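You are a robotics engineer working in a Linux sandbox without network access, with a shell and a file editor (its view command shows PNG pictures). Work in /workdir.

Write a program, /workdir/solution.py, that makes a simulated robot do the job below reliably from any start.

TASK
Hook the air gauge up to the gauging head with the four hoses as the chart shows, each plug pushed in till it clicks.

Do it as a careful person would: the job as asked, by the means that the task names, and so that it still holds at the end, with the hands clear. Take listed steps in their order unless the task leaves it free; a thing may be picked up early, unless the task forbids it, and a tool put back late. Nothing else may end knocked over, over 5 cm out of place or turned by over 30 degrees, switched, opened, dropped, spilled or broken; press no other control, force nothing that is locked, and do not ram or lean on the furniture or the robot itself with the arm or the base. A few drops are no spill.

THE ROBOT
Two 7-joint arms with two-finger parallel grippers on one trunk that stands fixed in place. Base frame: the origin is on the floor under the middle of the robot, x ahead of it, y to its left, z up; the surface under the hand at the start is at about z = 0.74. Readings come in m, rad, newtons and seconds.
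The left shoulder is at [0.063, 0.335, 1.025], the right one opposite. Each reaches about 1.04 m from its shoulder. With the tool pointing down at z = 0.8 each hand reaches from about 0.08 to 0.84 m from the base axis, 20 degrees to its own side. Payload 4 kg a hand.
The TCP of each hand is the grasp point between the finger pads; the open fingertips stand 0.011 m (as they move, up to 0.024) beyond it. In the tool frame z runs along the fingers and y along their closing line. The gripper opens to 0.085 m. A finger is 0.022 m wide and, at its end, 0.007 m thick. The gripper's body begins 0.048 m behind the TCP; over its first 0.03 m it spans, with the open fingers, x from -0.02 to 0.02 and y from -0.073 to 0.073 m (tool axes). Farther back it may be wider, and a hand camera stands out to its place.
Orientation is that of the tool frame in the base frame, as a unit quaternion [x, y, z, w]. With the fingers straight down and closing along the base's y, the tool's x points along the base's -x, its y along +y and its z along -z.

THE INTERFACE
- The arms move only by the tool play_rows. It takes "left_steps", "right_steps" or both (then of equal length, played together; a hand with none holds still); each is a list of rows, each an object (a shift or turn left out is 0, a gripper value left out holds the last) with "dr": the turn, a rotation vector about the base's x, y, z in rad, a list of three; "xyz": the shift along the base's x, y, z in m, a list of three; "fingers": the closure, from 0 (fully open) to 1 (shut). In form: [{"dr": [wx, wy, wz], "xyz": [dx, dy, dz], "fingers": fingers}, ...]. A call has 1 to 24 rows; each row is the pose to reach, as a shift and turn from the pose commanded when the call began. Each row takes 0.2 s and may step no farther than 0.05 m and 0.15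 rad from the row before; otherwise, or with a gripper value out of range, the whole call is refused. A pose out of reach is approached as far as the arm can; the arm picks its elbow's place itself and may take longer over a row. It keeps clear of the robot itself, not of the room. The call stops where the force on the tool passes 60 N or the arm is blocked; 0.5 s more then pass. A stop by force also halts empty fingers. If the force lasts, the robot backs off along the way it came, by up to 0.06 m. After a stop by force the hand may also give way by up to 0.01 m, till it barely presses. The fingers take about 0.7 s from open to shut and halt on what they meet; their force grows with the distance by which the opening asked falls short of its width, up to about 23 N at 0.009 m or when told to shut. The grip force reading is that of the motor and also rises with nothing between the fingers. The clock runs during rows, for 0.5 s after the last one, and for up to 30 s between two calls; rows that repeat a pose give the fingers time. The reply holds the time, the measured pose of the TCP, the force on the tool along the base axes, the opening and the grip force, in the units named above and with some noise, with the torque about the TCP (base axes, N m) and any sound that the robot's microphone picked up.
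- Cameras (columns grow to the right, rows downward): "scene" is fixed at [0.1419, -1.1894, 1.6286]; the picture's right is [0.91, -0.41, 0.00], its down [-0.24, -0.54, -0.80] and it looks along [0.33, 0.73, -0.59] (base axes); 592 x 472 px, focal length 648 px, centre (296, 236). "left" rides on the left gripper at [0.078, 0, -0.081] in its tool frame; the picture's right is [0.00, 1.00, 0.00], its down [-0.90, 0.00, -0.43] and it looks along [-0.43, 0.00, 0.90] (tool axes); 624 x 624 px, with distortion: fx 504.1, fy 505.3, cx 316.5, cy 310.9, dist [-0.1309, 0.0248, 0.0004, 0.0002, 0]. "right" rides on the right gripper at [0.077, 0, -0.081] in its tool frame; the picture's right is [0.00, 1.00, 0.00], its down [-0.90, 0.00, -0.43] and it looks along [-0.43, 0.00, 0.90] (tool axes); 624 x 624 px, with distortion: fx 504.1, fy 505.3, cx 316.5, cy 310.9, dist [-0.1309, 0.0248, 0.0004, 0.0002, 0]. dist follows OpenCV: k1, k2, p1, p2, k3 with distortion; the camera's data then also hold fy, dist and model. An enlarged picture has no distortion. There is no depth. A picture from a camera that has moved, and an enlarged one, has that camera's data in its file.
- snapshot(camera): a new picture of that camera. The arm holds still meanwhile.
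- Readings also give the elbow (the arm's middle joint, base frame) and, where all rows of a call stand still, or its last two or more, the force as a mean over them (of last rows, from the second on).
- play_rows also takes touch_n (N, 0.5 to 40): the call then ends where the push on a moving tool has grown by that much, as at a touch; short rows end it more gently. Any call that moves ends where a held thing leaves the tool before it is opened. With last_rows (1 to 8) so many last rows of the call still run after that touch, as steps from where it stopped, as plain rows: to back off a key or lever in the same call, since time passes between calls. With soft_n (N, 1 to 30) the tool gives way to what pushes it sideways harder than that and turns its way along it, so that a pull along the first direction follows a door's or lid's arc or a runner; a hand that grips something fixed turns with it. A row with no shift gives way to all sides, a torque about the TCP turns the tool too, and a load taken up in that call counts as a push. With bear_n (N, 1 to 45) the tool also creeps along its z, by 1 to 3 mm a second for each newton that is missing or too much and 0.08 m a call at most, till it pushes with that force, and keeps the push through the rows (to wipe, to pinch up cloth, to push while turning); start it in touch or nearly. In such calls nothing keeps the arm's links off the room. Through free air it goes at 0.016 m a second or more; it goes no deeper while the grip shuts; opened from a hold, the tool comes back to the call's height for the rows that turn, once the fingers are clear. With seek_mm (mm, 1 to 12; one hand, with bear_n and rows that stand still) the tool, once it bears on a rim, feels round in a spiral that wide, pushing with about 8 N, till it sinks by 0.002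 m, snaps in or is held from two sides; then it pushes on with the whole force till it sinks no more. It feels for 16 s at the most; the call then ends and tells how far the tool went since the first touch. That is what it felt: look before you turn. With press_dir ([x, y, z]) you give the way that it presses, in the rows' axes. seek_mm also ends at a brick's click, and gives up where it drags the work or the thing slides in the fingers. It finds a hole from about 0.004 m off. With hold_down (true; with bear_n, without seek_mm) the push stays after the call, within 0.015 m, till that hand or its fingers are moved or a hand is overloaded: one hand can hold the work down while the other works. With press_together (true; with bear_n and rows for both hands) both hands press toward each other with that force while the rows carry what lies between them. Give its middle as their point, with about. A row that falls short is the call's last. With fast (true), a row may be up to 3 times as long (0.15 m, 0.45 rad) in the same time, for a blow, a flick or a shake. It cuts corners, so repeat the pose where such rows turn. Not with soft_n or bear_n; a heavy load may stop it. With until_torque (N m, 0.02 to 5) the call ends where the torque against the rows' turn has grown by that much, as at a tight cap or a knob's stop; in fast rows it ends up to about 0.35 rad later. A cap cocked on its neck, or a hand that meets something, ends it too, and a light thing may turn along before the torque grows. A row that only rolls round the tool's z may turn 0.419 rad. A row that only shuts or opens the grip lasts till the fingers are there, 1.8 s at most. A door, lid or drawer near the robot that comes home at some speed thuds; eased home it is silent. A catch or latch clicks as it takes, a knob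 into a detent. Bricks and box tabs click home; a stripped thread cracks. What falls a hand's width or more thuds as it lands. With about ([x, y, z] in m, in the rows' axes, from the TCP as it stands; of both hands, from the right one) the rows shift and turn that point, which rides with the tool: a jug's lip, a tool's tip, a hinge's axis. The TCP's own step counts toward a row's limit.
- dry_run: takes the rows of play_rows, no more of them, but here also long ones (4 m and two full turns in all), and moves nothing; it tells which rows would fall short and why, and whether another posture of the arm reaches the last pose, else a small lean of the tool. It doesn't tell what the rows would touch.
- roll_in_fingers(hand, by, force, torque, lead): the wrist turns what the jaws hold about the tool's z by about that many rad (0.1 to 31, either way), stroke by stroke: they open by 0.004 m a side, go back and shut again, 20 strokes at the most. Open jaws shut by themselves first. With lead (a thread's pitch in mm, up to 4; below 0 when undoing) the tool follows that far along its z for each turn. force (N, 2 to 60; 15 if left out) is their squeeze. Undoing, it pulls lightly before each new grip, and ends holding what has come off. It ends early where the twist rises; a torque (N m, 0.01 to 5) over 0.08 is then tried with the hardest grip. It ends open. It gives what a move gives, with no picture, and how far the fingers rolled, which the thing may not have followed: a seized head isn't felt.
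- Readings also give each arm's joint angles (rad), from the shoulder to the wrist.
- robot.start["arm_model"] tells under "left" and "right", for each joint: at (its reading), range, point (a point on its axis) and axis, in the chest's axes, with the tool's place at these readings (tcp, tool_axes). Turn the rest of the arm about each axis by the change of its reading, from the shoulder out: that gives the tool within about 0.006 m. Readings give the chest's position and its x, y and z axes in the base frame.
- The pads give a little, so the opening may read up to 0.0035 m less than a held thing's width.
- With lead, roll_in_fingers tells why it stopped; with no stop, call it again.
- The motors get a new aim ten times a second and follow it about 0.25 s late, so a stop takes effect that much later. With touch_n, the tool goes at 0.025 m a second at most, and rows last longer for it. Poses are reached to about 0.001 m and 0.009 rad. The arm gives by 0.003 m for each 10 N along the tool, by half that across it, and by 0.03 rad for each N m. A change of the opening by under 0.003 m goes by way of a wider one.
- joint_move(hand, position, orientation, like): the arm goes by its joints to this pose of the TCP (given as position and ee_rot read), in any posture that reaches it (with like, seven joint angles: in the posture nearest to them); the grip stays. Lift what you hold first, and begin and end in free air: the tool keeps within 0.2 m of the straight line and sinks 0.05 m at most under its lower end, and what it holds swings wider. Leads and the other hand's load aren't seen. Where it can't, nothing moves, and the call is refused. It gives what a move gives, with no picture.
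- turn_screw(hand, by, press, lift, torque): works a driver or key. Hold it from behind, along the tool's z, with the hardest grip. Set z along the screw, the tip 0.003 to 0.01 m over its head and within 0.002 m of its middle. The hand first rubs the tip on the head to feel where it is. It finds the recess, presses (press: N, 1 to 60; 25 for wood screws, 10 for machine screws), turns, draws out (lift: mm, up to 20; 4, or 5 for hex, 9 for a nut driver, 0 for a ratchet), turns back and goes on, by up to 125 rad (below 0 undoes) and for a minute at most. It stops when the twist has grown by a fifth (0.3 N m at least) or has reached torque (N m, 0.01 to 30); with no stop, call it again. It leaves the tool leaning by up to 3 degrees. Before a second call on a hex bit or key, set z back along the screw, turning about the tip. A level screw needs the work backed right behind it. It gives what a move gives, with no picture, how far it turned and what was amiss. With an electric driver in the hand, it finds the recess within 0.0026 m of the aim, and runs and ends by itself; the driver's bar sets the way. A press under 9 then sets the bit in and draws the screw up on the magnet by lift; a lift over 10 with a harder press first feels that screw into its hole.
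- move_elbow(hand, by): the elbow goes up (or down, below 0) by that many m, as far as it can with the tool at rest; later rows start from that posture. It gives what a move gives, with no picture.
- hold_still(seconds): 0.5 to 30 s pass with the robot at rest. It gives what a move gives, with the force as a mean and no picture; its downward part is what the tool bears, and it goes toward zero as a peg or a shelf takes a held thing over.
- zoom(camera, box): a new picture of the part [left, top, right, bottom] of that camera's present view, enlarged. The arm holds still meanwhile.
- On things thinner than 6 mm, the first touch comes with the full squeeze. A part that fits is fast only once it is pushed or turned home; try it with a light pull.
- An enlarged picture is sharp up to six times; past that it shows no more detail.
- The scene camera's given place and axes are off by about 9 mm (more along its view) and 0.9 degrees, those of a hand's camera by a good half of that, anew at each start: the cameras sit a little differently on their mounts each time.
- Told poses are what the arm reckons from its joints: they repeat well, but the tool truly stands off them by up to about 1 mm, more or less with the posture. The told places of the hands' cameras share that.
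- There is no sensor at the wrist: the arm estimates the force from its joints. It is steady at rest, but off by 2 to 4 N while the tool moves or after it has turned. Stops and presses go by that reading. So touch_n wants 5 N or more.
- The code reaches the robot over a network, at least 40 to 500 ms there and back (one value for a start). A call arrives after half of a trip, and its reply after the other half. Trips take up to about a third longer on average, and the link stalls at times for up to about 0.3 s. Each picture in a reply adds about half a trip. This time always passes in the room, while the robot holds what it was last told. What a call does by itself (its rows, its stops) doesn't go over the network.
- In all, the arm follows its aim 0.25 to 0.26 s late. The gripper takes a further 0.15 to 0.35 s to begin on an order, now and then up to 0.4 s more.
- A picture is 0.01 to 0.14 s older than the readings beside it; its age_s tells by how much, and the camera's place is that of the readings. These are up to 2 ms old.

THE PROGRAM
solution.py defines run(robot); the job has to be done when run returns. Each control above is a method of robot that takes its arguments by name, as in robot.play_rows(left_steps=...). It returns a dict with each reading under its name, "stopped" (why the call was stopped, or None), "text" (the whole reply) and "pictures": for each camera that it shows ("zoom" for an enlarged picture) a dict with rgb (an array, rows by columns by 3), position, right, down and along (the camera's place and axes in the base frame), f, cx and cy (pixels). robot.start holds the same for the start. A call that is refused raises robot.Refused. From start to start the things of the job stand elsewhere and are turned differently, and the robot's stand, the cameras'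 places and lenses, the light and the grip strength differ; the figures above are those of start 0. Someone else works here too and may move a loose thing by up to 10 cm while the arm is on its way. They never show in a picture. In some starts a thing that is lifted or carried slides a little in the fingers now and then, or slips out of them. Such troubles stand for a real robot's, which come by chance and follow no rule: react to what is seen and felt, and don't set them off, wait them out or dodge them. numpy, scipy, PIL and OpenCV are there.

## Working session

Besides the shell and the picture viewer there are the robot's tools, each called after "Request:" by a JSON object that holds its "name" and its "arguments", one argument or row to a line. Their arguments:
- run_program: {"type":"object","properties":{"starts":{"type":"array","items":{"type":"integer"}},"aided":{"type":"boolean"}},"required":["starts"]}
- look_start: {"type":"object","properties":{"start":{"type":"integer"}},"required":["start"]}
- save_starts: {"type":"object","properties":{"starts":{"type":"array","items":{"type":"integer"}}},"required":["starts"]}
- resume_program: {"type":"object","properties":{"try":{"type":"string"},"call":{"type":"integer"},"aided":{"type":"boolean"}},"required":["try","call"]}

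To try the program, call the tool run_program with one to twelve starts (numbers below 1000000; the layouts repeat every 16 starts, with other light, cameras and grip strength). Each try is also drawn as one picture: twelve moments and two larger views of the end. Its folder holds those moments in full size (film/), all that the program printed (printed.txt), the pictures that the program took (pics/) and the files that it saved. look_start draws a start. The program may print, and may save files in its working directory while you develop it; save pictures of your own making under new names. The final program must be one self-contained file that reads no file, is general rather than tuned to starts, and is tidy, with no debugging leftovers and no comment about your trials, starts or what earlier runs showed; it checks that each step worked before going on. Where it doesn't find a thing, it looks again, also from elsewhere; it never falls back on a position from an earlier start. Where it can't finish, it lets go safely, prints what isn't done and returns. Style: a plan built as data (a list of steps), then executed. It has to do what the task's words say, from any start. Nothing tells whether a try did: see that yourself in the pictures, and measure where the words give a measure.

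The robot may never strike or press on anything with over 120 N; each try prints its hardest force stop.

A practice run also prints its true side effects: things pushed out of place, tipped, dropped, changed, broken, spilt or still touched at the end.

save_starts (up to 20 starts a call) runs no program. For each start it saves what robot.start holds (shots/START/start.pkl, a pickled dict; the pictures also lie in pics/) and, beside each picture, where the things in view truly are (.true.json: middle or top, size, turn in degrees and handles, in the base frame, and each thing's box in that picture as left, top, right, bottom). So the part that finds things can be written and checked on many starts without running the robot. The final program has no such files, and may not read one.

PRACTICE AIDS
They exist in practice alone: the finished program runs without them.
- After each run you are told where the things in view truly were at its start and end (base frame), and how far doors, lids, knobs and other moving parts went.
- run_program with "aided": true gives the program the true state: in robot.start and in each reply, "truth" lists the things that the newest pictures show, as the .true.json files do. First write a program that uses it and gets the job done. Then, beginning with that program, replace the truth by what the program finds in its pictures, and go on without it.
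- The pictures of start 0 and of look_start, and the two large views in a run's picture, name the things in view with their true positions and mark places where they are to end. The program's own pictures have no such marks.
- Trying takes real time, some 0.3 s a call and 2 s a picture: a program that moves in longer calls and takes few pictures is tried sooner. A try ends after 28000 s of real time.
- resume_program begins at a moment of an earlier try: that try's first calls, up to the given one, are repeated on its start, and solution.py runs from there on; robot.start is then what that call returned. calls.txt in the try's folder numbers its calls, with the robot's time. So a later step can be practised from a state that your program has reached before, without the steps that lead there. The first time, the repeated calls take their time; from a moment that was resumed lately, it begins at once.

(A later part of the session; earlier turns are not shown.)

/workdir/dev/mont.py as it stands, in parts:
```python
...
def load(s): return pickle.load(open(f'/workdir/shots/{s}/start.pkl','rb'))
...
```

View /workdir/dev/m_scene_0.png

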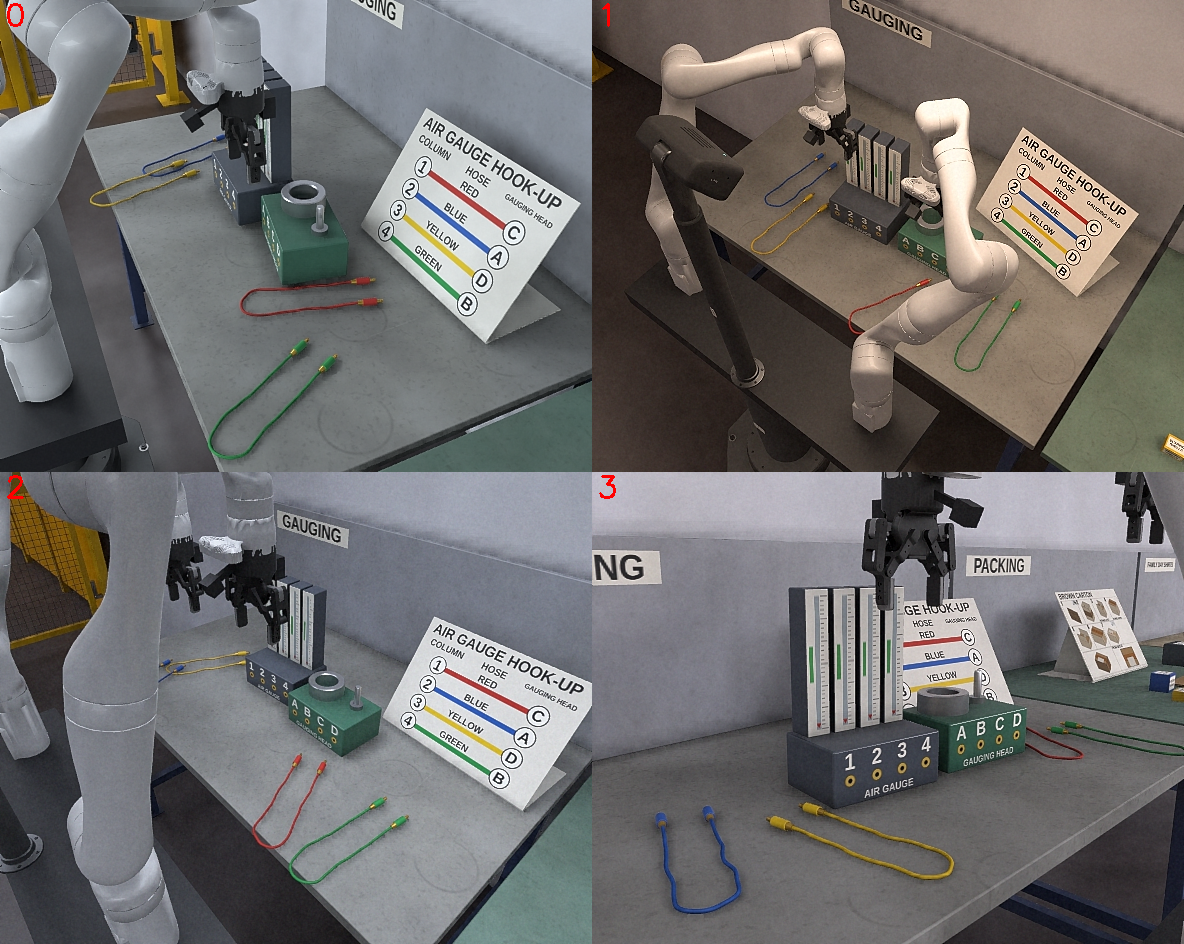

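View /workdir/dev/m_scene_4.png

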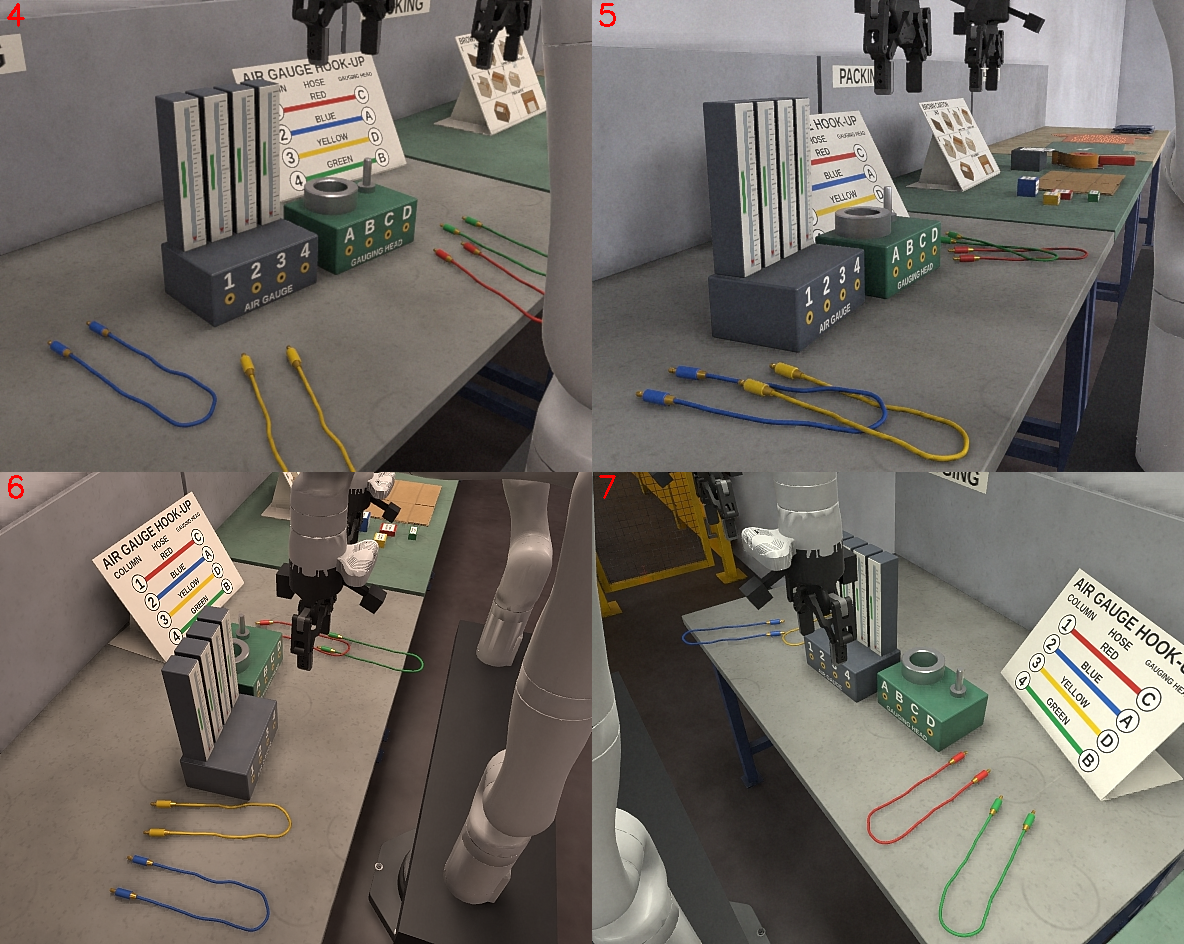

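View /workdir/dev/m_scene_8.png

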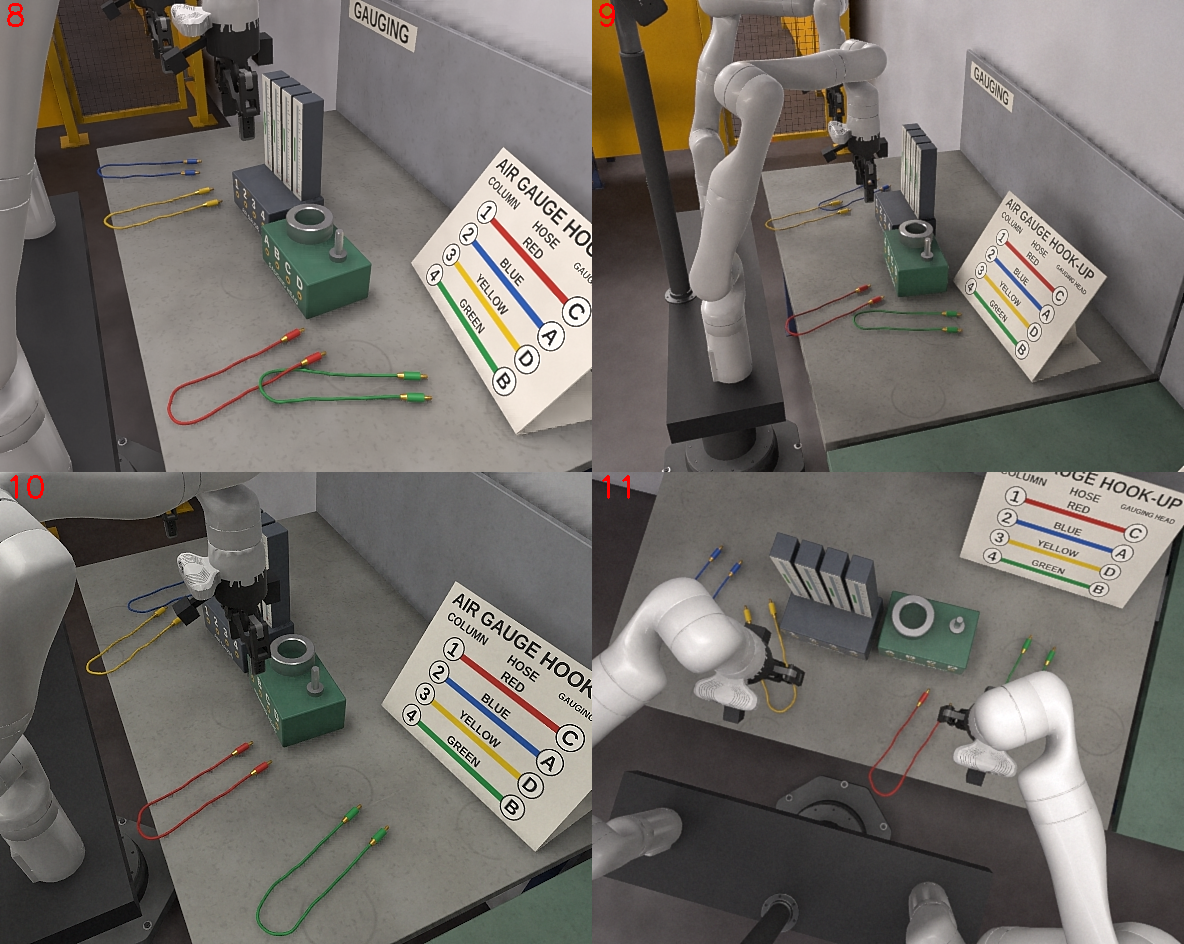

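View /workdir/dev/m_scene_12.png

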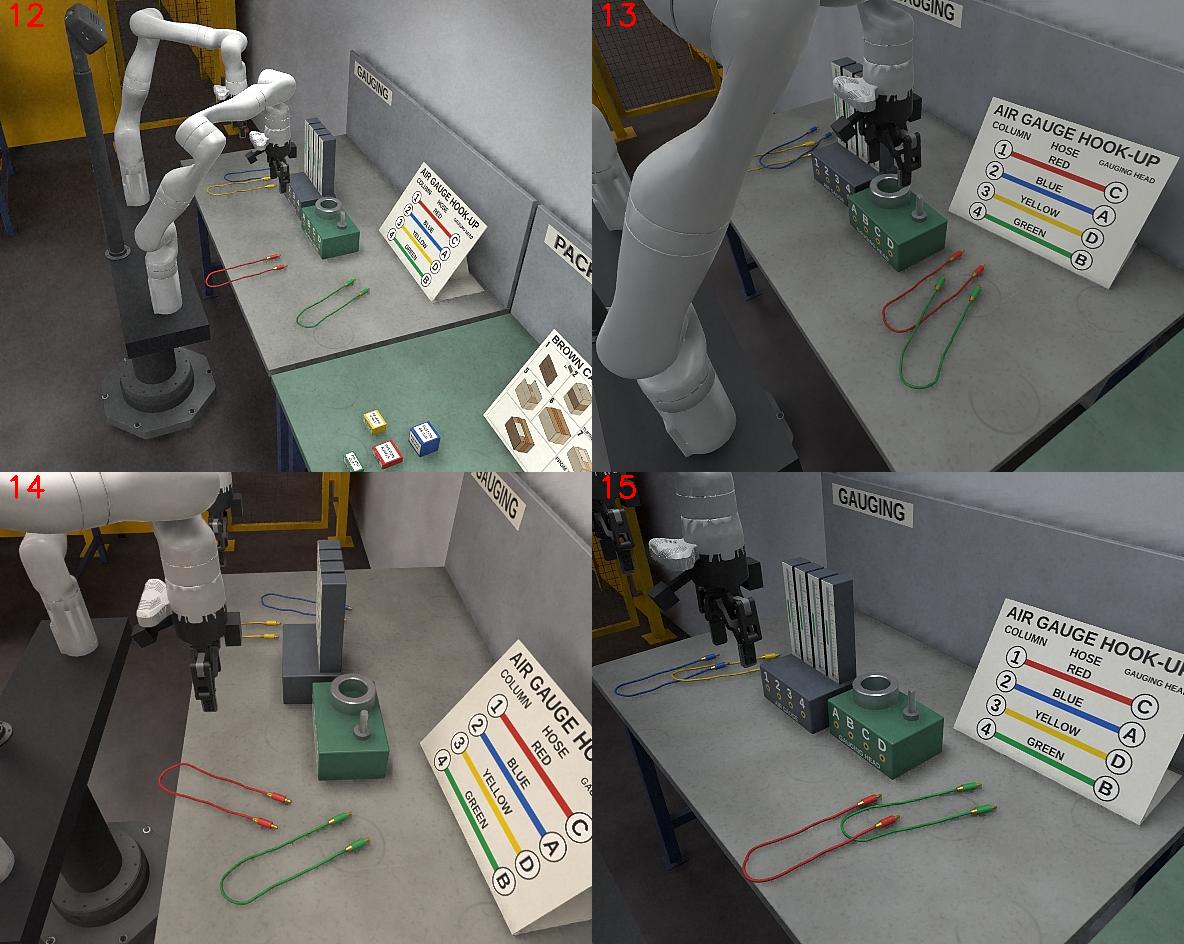

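View /workdir/dev/m_right_4.png

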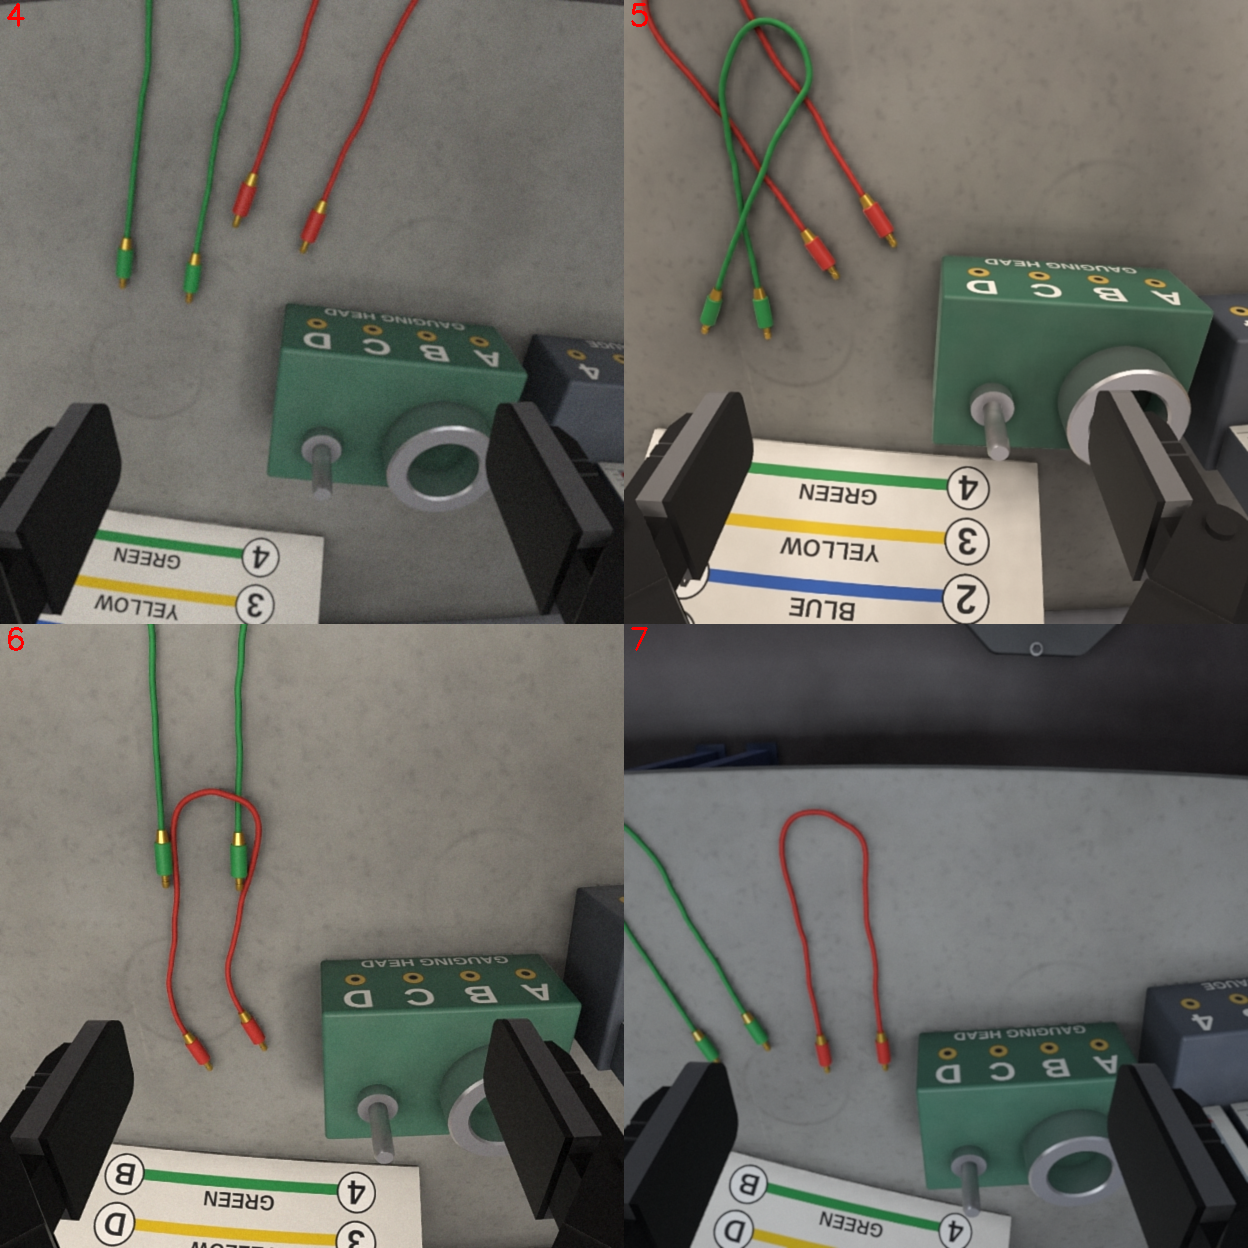

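```bash
cd /workdir; cat > dev/base.py <<'E'
import numpy as np, pickle, time
from scipy.spatial.transform import Rotation as Rot
DOWN=np.array([[-1.,0,0],[0,1,0],[0,0,-1]])
def tool(yaw=0,pitch=0,roll=0):
    # yaw about z; pitch>0: fingers point forward; roll about heading
    return Rot.from_euler('z',yaw).as_matrix()@Rot.from_euler('x',roll).as_matrix()@Rot.from_euler('y',-pitch).as_matrix()@DOWN
class Bot:
    def __init__(s,robot):
        s.r=robot; s.last=robot.start; s.log=[]
    def pose(s,h):
        return np.array(s.last[h+'_position']),Rot.from_quat(s.last[h+'_ee_rot']).as_matrix()
    def rows(s,h,p,R,fingers=None,step=0.04,astep=0.12):
        p0,R0=s.pose(h)
        if R is None: R=R0
        dp=np.array(p)-p0; dr=Rot.from_matrix(R@R0.T).as_rotvec()
        n=max(1,int(np.ceil(max(np.linalg.norm(dp)/step,np.linalg.norm(dr)/astep))))
        rows=[{'xyz':(dp*(i+1)/n).tolist(),'dr':(dr*(i+1)/n).tolist()} for i in range(n)]
        if fingers is not None:
            for r in rows: r['fingers']=fingers
        return rows
    def move(s,h,p,R=None,fingers=None,step=0.04,astep=0.12,**kw):
        while True:
            rows=s.rows(h,p,R,fingers,step,astep)
            s.last=s.r.play_rows(**{h+'_steps':rows[:24]},**kw)
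            if len(rows)<=24 or s.last['stopped']: break
        if s.last['stopped']: print('STOP',s.last['stopped'])
        return s.last
    def grip(s,h,f,n=1):
        s.last=s.r.play_rows(**{h+'_steps':[{'fingers':f}]*n}); return s.last
    def snap(s,h,box=None,tag=''):
        r=s.r.snapshot(camera=h) if box is None else s.r.zoom(camera=h,box=box)
        s.log.append((tag,h,r,s.last))
        return r
    def save(s,name='log.pkl'):
        pickle.dump(s.log,open(name,'wb'))
E
cat dev/base.py > solution.py; cat >> solution.py <<'E'
def run(robot):
    import os
    print(os.getcwd(), os.listdir('.'), dir(robot))
    b=Bot(robot)
    r=b.move('left',[0.35,0.35,1.05],tool())
    print(r['text']); print(r.keys())
    t=time.time()
    r=b.move('right',[0.45,-0.15,0.90],tool(0,0.3))
    print('time',time.time()-t); t=time.time()
    r=b.snap('right'); print(r['text']); print(r.keys())
    print('time',time.time()-t); t=time.time()
    r=b.snap('right',[212,212,412,412]); print(r['text']); print(r.keys(), {k:(v if k!='rgb' else v.shape) for k,v in r['pictures']['zoom'].items()})
    print('time',time.time()-t); t=time.time()
    for p,R in [([0.45,-0.25,0.90],tool(0.5,0.3)),([0.45,-0.05,0.90],tool(-0.5,0.3)),([0.42,-0.15,0.85],tool(0,0.6)),([0.47,-0.15,0.85],tool(0,0.0)),([0.45,0.05,0.88],tool(0,0.3)),([0.45,-0.05,0.95],tool(0,0.3,0.4)),([0.45,-0.05,0.95],tool(0,0.3,-0.2))]:
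        r=b.move('right',p,R); print(p,r['right_position'],r['right_joint angles'])
        b.snap('right')
    b.move('right',[0.5,-0.443,0.90],tool(np.radians(27)))
    b.snap('right')
    b.move('right',[0.5,-0.443,0.80],tool(np.radians(27)),fingers=0.55)
    b.snap('right')
    b.snap('right',[212,250,412,450])
    b.move('right',[0.493,-0.443,0.80],tool(np.radians(27)),fingers=1)
    b.grip('right',1)
    b.snap('right')
    b.move('right',[0.6,-0.3,1.0],tool(0,0.7),fingers=0)
    b.snap('right')
    b.save()
E
```

```text
(no output)
```

Request:
{"name": "run_program", "arguments": {
  "starts": [0],
  "aided": true
}}

```text
start 0: the program ran to its end; ended at 31 s after 28 calls; force stops 0; side effects: none; picture: runs/002_start0/film.png
truly, at the start (base frame, m): red hose middle [0.54, -0.318, 0.743]; red plug middle [0.689, -0.329, 0.747], turned -107.0 degrees; red plug middle [0.67, -0.391, 0.747], turned -107.0 degrees; blue hose middle [0.493, 0.311, 0.743]; blue plug middle [0.626, 0.38, 0.747], turned -75.0 degrees; blue plug middle [0.643, 0.318, 0.747], turned -75.0 degrees; yellow hose middle [0.344, 0.225, 0.744]; yellow plug middle [0.479, 0.29, 0.747], turned -76.0 degrees; yellow plug middle [0.494, 0.227, 0.747], turned -77.0 degrees; green hose middle [0.378, -0.539, 0.743]; green plug middle [0.493, -0.443, 0.747], turned -63.0 degrees; green plug middle [0.522, -0.5, 0.747], turned -63.0 degrees; gauging head middle [0.622, -0.178, 0.816], turned -101.0 degrees; air gauge middle [0.601, 0.065, 0.9], turned -93.0 degrees
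truly, at the end (base frame, m): red hose middle [0.54, -0.318, 0.743]; red plug middle [0.689, -0.329, 0.747], turned -107.0 degrees; red plug middle [0.67, -0.391, 0.747], turned -107.0 degrees; blue hose middle [0.493, 0.311, 0.743]; blue plug middle [0.626, 0.38, 0.747], turned -75.0 degrees; blue plug middle [0.643, 0.318, 0.747], turned -75.0 degrees; yellow hose middle [0.344, 0.225, 0.744]; yellow plug middle [0.479, 0.29, 0.747], turned -76.0 degrees; yellow plug middle [0.494, 0.227, 0.747], turned -77.0 degrees; green hose middle [0.378, -0.539, 0.743]; green plug middle [0.493, -0.443, 0.747], turned -63.0 degrees; green plug middle [0.522, -0.5, 0.747], turned -63.0 degrees; gauging head middle [0.622, -0.178, 0.816], turned -101.0 degrees; hook-up chart middle [0.89, -0.357, 0.873], turned -86.0 degrees; air gauge middle [0.601, 0.065, 0.9], turned -93.0 degrees
tributes__', '__str__', '__subclasshook__', '__weakref__', '_answer', '_n', 'start']
t: 3.9
left_position: [0.35, 0.3495, 1.05]
left_ee_rot: [-0.001, 1.0, -0.001, -0.001]
left_ft_force: [-1.2, -1.1, 0.2]
left_wrist_torque: [0.19, -0.1, 0.16]
left_opening: 0.0851
left_grip_force: 0.0
left_joint angles: [1.182, -0.138, 1.138, 1.901, 0.129, 1.302, 3.058]
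left_elbow: [0.0488, 0.382, 1.4422]
right_position: [0.455, -0.2979, 1.0607]
right_ee_rot: [0.001, 1.0, 0.0, 0.0]
right_ft_force: [0.3, 0.3, 0.2]
right_wrist_torque: [-0.07, 0.03, 0.08]
right_opening: 0.0851
right_grip_force: 0.0
right_joint angles: [-0.78, 0.559, -1.415, 1.541, 0.552, 1.513, 2.498]
right_elbow: [0.2071, -0.4909, 1.3851]
left joints allow a turn about the tool's z of: [1.222, -6.109]
chest position: [-0.0001, 0.0, 1.0247]
chest axes: [[1.0, 0.0, 0.0], [0.0, 1.0, 0.0], [0.0, 0.0, 1.0]]
dict_keys(['stopped', 'text', 't', 'left_position', 'left_ee_rot', 'left_ft_force', 'left_wrist_torque', 'left_opening', 'left_grip_force', 'left_joint angles', 'left_elbow', 'right_position', 'right_ee_rot', 'right_ft_force', 'right_wrist_torque', 'right_opening', 'right_grip_force', 'right_joint angles', 'right_elbow', "left joints allow a turn about the tool's z of", 'chest position', 'chest axes', 'truth', 'pictures'])
time 1.6410419940948486
taken
dict_keys(['stopped', 'text', 'taken', 'truth', 'pictures'])
time 2.4679198265075684
3.09 times; it has an f, cx and cy of its own
dict_keys(['stopped', 'text', '3.09 times; it has an f, cx and cy of its own', 'truth', 'pictures']) {'position': array([ 0.353 , -0.1503,  0.9549]), 'right': array([ 3.0e-04,  1.0e+00, -1.8e-03]), 'down': array([0.7337, 0.0011, 0.6795]), 'along': array([ 0.6795, -0.0015, -0.7337]), 'f': 1556.2, 'cx': 326.1, 'cy': 308.6, 'age_s': 0.1, 'rgb': (624, 624, 3)}
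time 1.379000186920166
[0.45, -0.25, 0.9] [0.4511, -0.2493, 0.8998] [-0.808, 0.649, -1.337, 2.14, 0.969, 0.726, 2.553]
[0.45, -0.05, 0.9] [0.4493, -0.0505, 0.8997] [0.309, 0.653, -0.785, 1.712, 0.86, 1.107, 1.182]
[0.42, -0.15, 0.85] [0.4194, -0.1501, 0.8508] [0.26, 0.52, -0.658, 2.431, 1.838, 0.737, 0.635]
[0.47, -0.15, 0.85] [0.4711, -0.1494, 0.85] [-0.173, 0.794, -0.96, 1.759, 0.761, 1.011, 2.059]
[0.45, 0.05, 0.88] [0.4491, 0.0504, 0.8795] [0.435, 0.749, -0.785, 1.625, 0.951, 1.004, 1.545]
[0.45, -0.05, 0.95] [0.4506, -0.0513, 0.9504] [-0.307, 0.485, -1.108, 2.019, 0.728, 0.485, 1.855]
[0.45, -0.05, 0.95] [0.4499, -0.0491, 0.9496] [0.307, 0.6, -0.845, 1.644, 0.846, 1.243, 1.745]
```

```bash
cd /workdir; ls runs/002_start0 runs/002_start0/*/ | head -80; head -c 1200 runs/002_start0/printed.txt; cat runs/002_start0/calls.txt | head -20; cat > dev/show.py <<'E'
import sys,cv2,numpy as np,glob
# usage: show.py out cols size files...
out=sys.argv[1]; cols=int(sys.argv[2]); size=int(sys.argv[3]); fs=sys.argv[4:]
ims=[]
for f in fs:
    im=cv2.imread(f); s=size/max(im.shape[:2]); im=cv2.resize(im,None,fx=s,fy=s,interpolation=cv2.INTER_AREA if s<1 else cv2.INTER_CUBIC)
    c=np.zeros((size,size,3),np.uint8); c[:im.shape[0],:im.shape[1]]=im[:size,:size]
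    cv2.putText(c,f.split('/')[-1][:-4],(3,14),0,0.5,(0,255,255),1); ims.append(c)
while len(ims)%cols: ims.append(np.zeros_like(ims[0]))
cv2.imwrite(out,np.vstack([np.hstack(ims[i:i+cols]) for i in range(0,len(ims),cols)]))
E
python3 dev/show.py dev/a.png 4 400 $(ls runs/002_start0/pics/*.png | grep -v 000_)
```

```text
runs/002_start0:
calls.txt
film
film.png
log.pkl
pics
printed.txt
solution.py

runs/002_start0/film/:
00_0s.png
01_6s.png
02_6s.png
03_13s.png
04_13s.png
05_19s.png
06_19s.png
07_25s.png
08_25s.png
09_30s.png
10_30s.png
11_31s.png

runs/002_start0/pics/:
000_left.json
000_left.png
000_right.json
000_right.png
000_scene.json
000_scene.png
004_right.json
004_right.png
005_zoom.json
005_zoom.png
007_right.json
007_right.png
009_right.json
009_right.png
012_right.json
012_right.png
014_right.json
014_right.png
016_right.json
016_right.png
019_right.json
019_right.png
021_right.json
021_right.png
023_right.json
023_right.png
026_right.json
026_right.png
027_zoom.json
027_zoom.png
030_right.json
030_right.png
032_right.json
032_right.png
/workdir/runs/002_start0 ['.link', 'solution.py', 'printed.txt', 'pics'] ['Refused', '__class__', '__delattr__', '__dict__', '__dir__', '__doc__', '__eq__', '__firstlineno__', '__format__', '__ge__', '__getattr__', '__getattribute__', '__getstate__', '__gt__', '__hash__', '__init__', '__init_subclass__', '__le__', '__lt__', '__module__', '__ne__', '__new__', '__reduce__', '__reduce_ex__', '__repr__', '__setattr__', '__sizeof__', '__static_attributes__', '__str__', '__subclasshook__', '__weakref__', '_answer', '_n', 'start']
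t: 3.9
left_position: [0.35, 0.3495, 1.05]
left_ee_rot: [-0.001, 1.0, -0.001, -0.001]
left_ft_force: [-1.2, -1.1, 0.2]
left_wrist_torque: [0.19, -0.1, 0.16]
left_opening: 0.0851
left_grip_force: 0.0
left_joint angles: [1.182, -0.138, 1.138, 1.901, 0.129, 1.302, 3.058]
left_elbow: [0.0488, 0.382, 1.4422]
right_position: [0.455, -0.2979, 1.0607]
right_ee_rot: [0.001, 1.0, 0.0, 0.0]
right_ft_force: [0.3, 0.3, 0.2]
right_wrist_torque: [-0.07, 0.03, 0.08]
right_opening: 0.0851
right_grip_force: 0.0
right_joint angles: [-0.78, 0.559, -1.415, 1.541, 0.552, 1.513, 2.498]
right_elbow: [0.2071, -0.4909, 1.3851]
left joints allow a turn about the tool's z of: [1.222, -6.101 3.9 s play_rows
2 5.9 s play_rows
3 6.0 s snapshot
4 6.2 s zoom
5 7.9 s play_rows
6 8.0 s snapshot
7 10.5 s play_rows
8 10.7 s snapshot
9 12.6 s play_rows
10 12.7 s snapshot
11 15.0 s play_rows
12 15.1 s snapshot
13 17.2 s play_rows
14 17.4 s snapshot
15 19.0 s play_rows
16 19.1 s snapshot
17 20.9 s play_rows
18 21.0 s snapshot
19 23.9 s play_rows
20 24.0 s snapshot
```

View /workdir/dev/a.png

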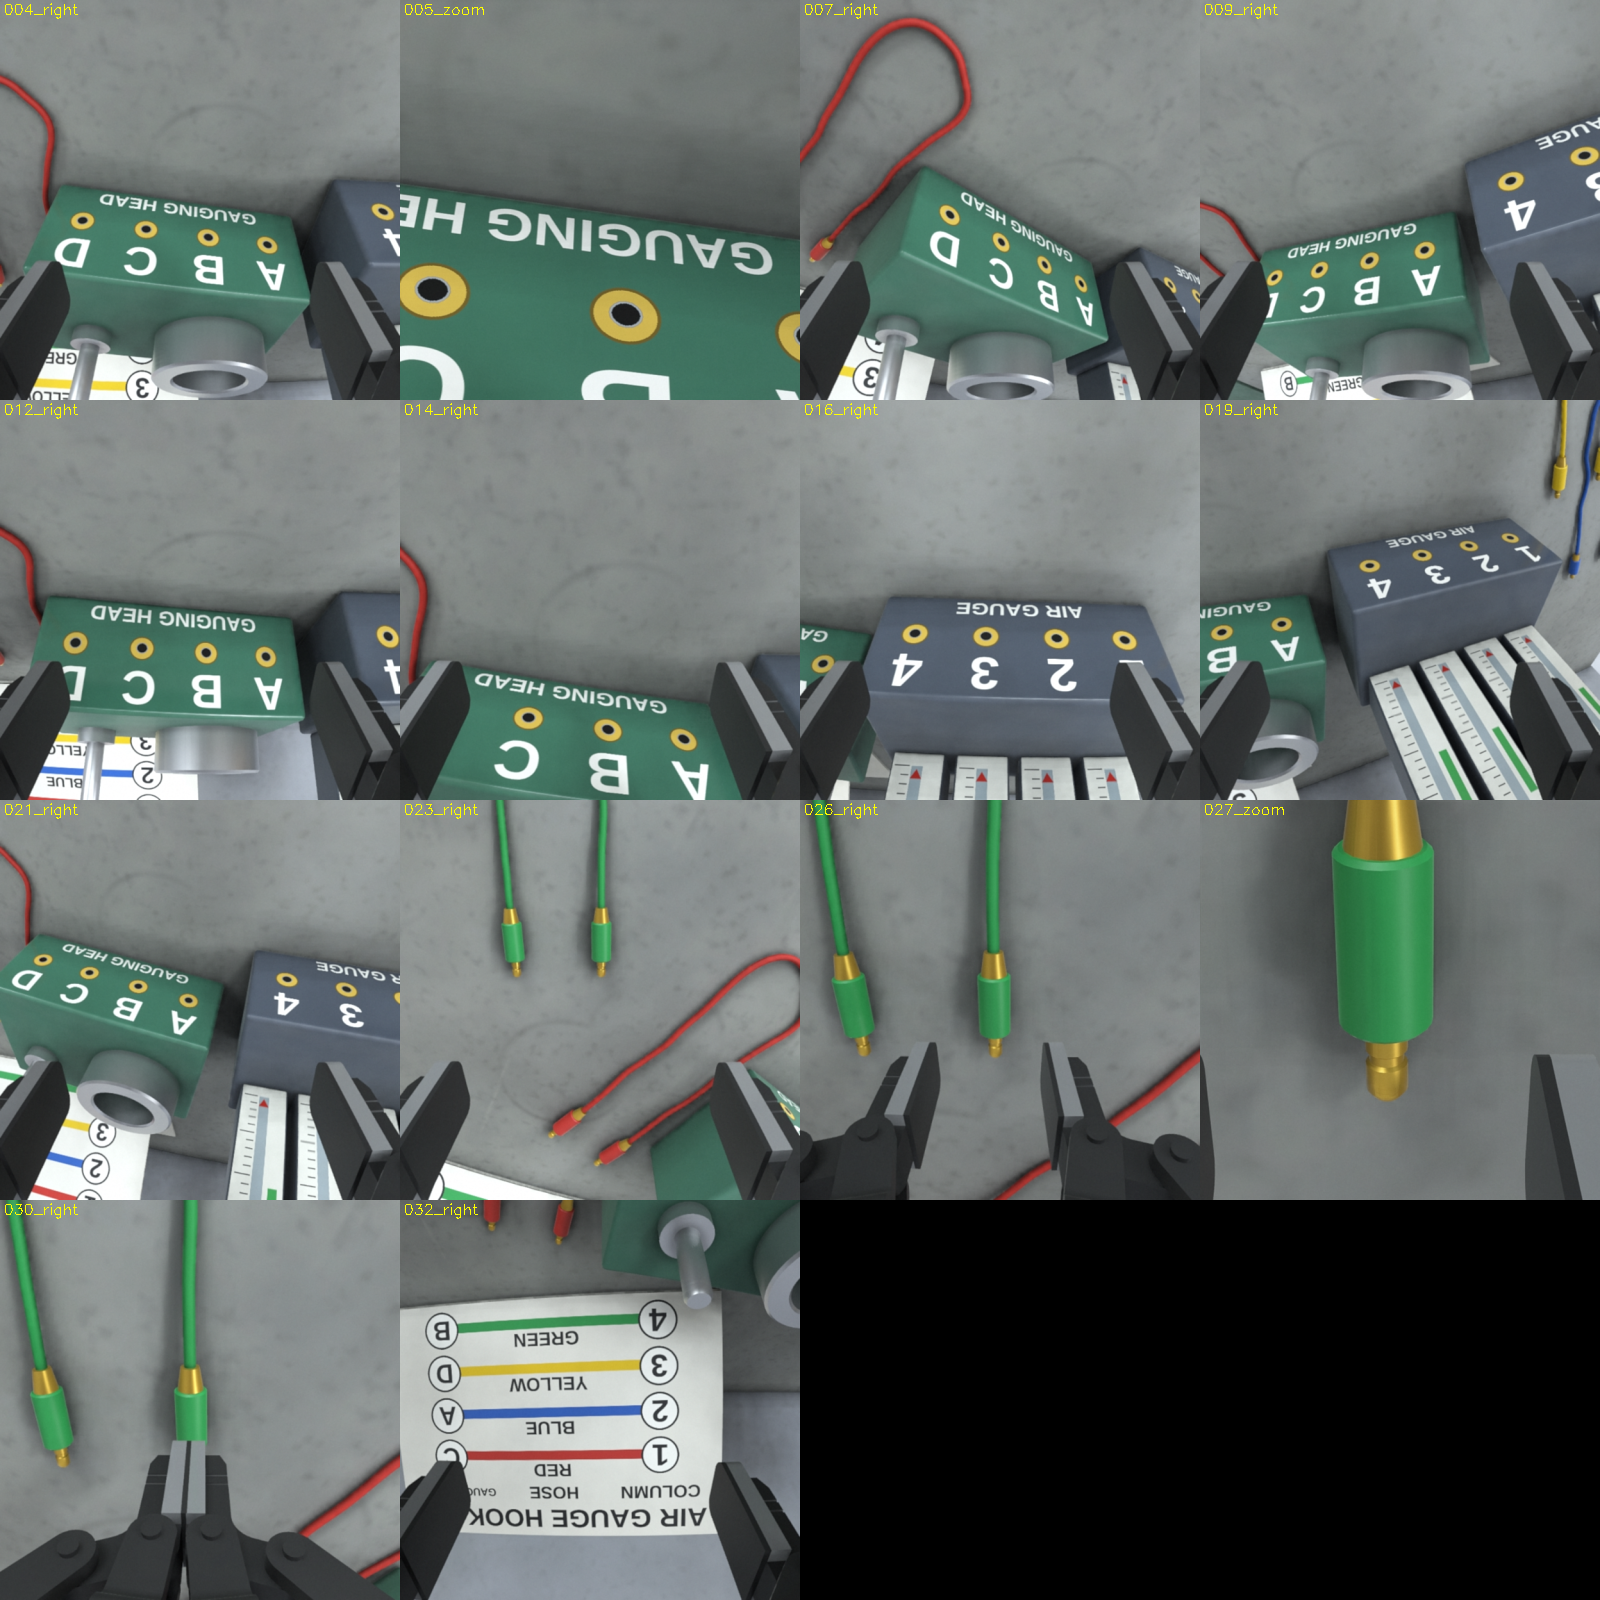

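```bash
cd /workdir; cat > dev/geo1.py <<'E'
import pickle,numpy as np,cv2
from scipy.spatial.transform import Rotation as Rot
from scipy.optimize import least_squares
log=pickle.load(open('runs/002_start0/log.pkl','rb'))
def rays(p,uv):
    uv=np.asarray(uv,float).reshape(-1,1,2)
    K=np.array([[p['f'],0,p['cx']],[0,p.get('fy',p['f']),p['cy']],[0,0,1]])
    xy=cv2.undistortPointsIter(uv,K,np.array(p.get('dist',[0,0,0,0,0]),float),None,None,(3,30,1e-9)).reshape(-1,2)
    return xy
def rings(rgb):
    f=rgb.astype(np.float32); hsv=cv2.cvtColor(rgb,cv2.COLOR_RGB2HSV)
    m=((hsv[...,0]>12)&(hsv[...,0]<35)&(hsv[...,1]>90)&(hsv[...,2]>70)).astype(np.uint8)
    cs,h=cv2.findContours(m,cv2.RETR_CCOMP,cv2.CHAIN_APPROX_NONE); out=[]
    for c,hh in zip(cs,h[0]):
        if hh[3]<0 and hh[2]>=0 and len(c)>20:
            e=cv2.fitEllipse(c); a=cv2.contourArea(c)
            if abs(a/(np.pi*e[1][0]*e[1][1]/4)-1)<0.05: out.append(e)
    return out
truth={t['name']:t for t in log[0][2]['truth']} if isinstance(log[0][2]['truth'],list) else None
print(type(log[0][2]['truth']))
obs=[]
boxes={'head':([0.622,-0.178],-101+90),'gauge':([0.601,0.065],-93+90)}
def ports(c,yaw,sp=0.045,h=0.78,d=0.07):
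    y=np.radians(yaw); n=np.array([np.cos(y),np.sin(y),0]); s=np.array([-np.sin(y),np.cos(y),0])
    return np.array([np.r_[c,h]-d*n+s*sp*(1.5-i) for i in range(4)])
P0=np.vstack([ports(*boxes['gauge']),ports(*boxes['head'])])
for tag,h,r,last in log[:9]:
    if h not in r['pictures']: continue
    p=r['pictures'][h]; Rc=np.array([p['right'],p['down'],p['along']]).T
    Rt=Rot.from_quat(last[h+'_ee_rot']).as_matrix(); pt=np.array(last[h+'_position'])
    print('cam in tool',np.round(Rt.T@(p['position']-pt),4),np.round(Rot.from_matrix(Rt.T@Rc).as_rotvec(),4))
    q=(P0-p['position'])@Rc; q=q[:,:2]/q[:,2:]
    for e in rings(p['rgb']):
        xy=rays(p,e[0])[0]; i=np.argmin(np.linalg.norm(q-xy,axis=1))
        obs.append((i,xy,p['position'],Rc,max(e[1])/p['f']))
def res(x,free=True):
    P=x[6:].reshape(8,3); out=[]
    for i,xy,c,Rc,_ in obs:
        R=Rc@Rot.from_rotvec(x[3:6]).as_matrix(); cc=c+Rc@x[:3]
        q=(P[i]-cc)@R; out.append((q[:2]/q[2]-xy)*500)
    return np.r_[np.concatenate(out),x[:3]/0.005*0.5,x[3:6]/0.01*0.5]
s=least_squares(res,np.r_[np.zeros(6),P0.ravel()])
print(np.round(s.x[:6],4)); P=s.x[6:].reshape(8,3); print(np.round(P,4)); print(np.round(P0,4)); print(np.linalg.norm(np.diff(P,axis=0),axis=1)); print('rms',np.sqrt(np.mean(s.fun**2)),len(obs))
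print(np.round(s.fun[:-6].reshape(-1,2),1).tolist())
print([round(o[4]*((P[o[0]]-o[2])@o[3])[2],4) for o in obs])
J=s.jac; print(np.round(np.sqrt(np.diag(np.linalg.inv(J.T@J)))*1000,2))
E
python3 dev/geo1.py
```

```text
<class 'list'>
cam in tool [ 0.0761  0.0001 -0.0809] [-0.3495 -0.3498  1.5421]
cam in tool [ 0.0763 -0.0001 -0.0814] [-0.3441 -0.3484  1.5434]
cam in tool [ 0.0765  0.0006 -0.0813] [-0.3497 -0.3508  1.5414]
cam in tool [ 0.0762  0.0001 -0.0808] [-0.3476 -0.3504  1.5417]
cam in tool [ 0.0761  0.0002 -0.081 ] [-0.346  -0.3523  1.5437]
cam in tool [ 0.0761 -0.0001 -0.0811] [-0.3478 -0.3497  1.5415]
cam in tool [ 0.0763  0.0004 -0.0817] [-0.3465 -0.3475  1.5419]
cam in tool [ 0.0763  0.0002 -0.0813] [-0.3486 -0.351   1.5406]
[ 0.0051  0.0007  0.0082 -0.0107 -0.0037 -0.0019]
[[ 0.5372  0.1421  0.7819]
 [ 0.5348  0.0922  0.7819]
 [ 0.5318  0.0424  0.7823]
 [ 0.5303 -0.0076  0.7815]
 [ 0.5692 -0.0933  0.7819]
 [ 0.5597 -0.1424  0.7819]
 [ 0.5502 -0.1914  0.7819]
 [ 0.5406 -0.2405  0.7821]]
[[ 0.5346  0.1361  0.78  ]
 [ 0.5323  0.0911  0.78  ]
 [ 0.5299  0.0462  0.78  ]
 [ 0.5276  0.0013  0.78  ]
 [ 0.5662 -0.0984  0.78  ]
 [ 0.5576 -0.1426  0.78  ]
 [ 0.549  -0.1867  0.78  ]
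 [ 0.5404 -0.2309  0.78  ]]
[0.0499985  0.04988374 0.05004145 0.09411738 0.04995057 0.049942
 0.04995448]
rms 0.4358417543884491 41
[[0.0, 0.1], [0.1, 0.0], [-0.0, 0.1], [-0.1, 0.2], [0.4, 0.2], [0.8, 0.3], [0.5, 0.5], [0.3, 0.5], [0.2, 0.7], [0.1, 1.0], [0.0, -0.3], [-0.0, -0.2], [-0.2, -0.1], [-0.4, 0.1], [-0.3, 0.7], [-0.2, 0.5], [-0.3, -1.0], [-0.2, -1.1], [-0.2, -1.0], [-0.1, -0.7], [-0.0, -1.2], [0.4, 0.4], [0.2, 0.3], [0.2, 0.3], [0.5, -0.3], [-0.0, -0.1], [-0.1, -0.1], [0.2, -0.4], [0.5, -0.4], [0.2, 0.3], [-0.1, 0.2], [0.1, 0.3], [0.7, -0.4], [0.1, 0.1], [0.1, 0.1], [-0.8, 0.0], [-0.2, 0.2], [-0.7, -0.1], [-0.9, 0.4], [-0.6, -0.1], [-0.4, -0.2]]
[np.float64(0.0186), np.float64(0.0185), np.float64(0.0185), np.float64(0.0188), np.float64(0.019), np.float64(0.0184), np.float64(0.0185), np.float64(0.0185), np.float64(0.0183), np.float64(0.0187), np.float64(0.0189), np.float64(0.0185), np.float64(0.0187), np.float64(0.0185), np.float64(0.0192), np.float64(0.0195), np.float64(0.0187), np.float64(0.0186), np.float64(0.0187), np.float64(0.019), np.float64(0.0188), np.float64(0.019), np.float64(0.0185), np.float64(0.0185), np.float64(0.0187), np.float64(0.019), np.float64(0.0189), np.float64(0.0187), np.float64(0.0189), np.float64(0.0189), np.float64(0.0187), np.float64(0.0186), np.float64(0.0183), np.float64(0.0183), np.float64(0.0181), np.float64(0.0184), np.float64(0.0188), np.float64(0.0185), np.float64(0.0187), np.float64(0.0185), np.float64(0.0187)]
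[0.91 0.92 0.46 2.65 2.62 1.4  1.85 1.26 1.6  1.58 0.84 1.38 1.2  0.55
 1.14 0.6  0.49 0.66 0.52 0.47 0.65 0.53 0.48 0.74 0.54 0.52 0.72 0.55
 0.56 0.74]
```

```bash
cd /workdir; cat dev/base.py > solution.py; cat >> solution.py <<'E'
def brief(r,h):
    extra=[l for l in r['text'].split('\n') if not l.startswith(('left_','right_','chest','t:')) and 'joints allow' not in l]
    print(r['t'],r[h+'_position'],r[h+'_ft_force'],r[h+'_wrist_torque'],r[h+'_opening'],r[h+'_grip_force'],r['stopped'],extra)
def run(robot):
    b=Bot(robot); h='right'
    b.move('left',[0.35,0.35,1.05],tool())
    R=tool(np.radians(27))
    b.move(h,[0.493,-0.443,0.85],R,fingers=0.6)
    brief(b.move(h,[0.493,-0.443,0.775],R),h)
    brief(b.move(h,[0.493,-0.443,0.755],R,touch_n=8),h)
    brief(b.move(h,[0.493,-0.443,0.7655],R),h)
    b.snap(h)
    brief(b.grip(h,1),h)
    b.snap(h)
    brief(b.move(h,[0.493,-0.443,0.82],R),h)
    b.snap(h); b.snap(h,[212,330,412,530]); b.snap('scene')
    yaw=np.radians(-11); n=np.array([np.cos(yaw),np.sin(yaw),0]); R=tool(yaw)
    port=np.array([0.5597,-0.1424,0.782+0.0185])
    brief(b.move(h,port-0.08*n+[0,0,0.02],R,step=0.02),h)
    b.snap(h); b.snap('scene')
    brief(b.move(h,port-0.035*n,R,step=0.02),h)
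    r=b.snap(h); b.snap(h,[212,330,412,530])
    print([t for t in r['truth'] if t['name']=='green plug'])
    for i in range(14):
        brief(b.move(h,port+(-0.03+i*0.002)*n,R),h)
        if np.dot(b.last[h+'_ft_force'],n)<-25: break
    r=b.snap(h); b.snap(h,[212,330,412,530])
    print([t for t in r['truth'] if t['name'] in('green plug','gauging head')])
    b.save()
E
```

```text
(no output)
```

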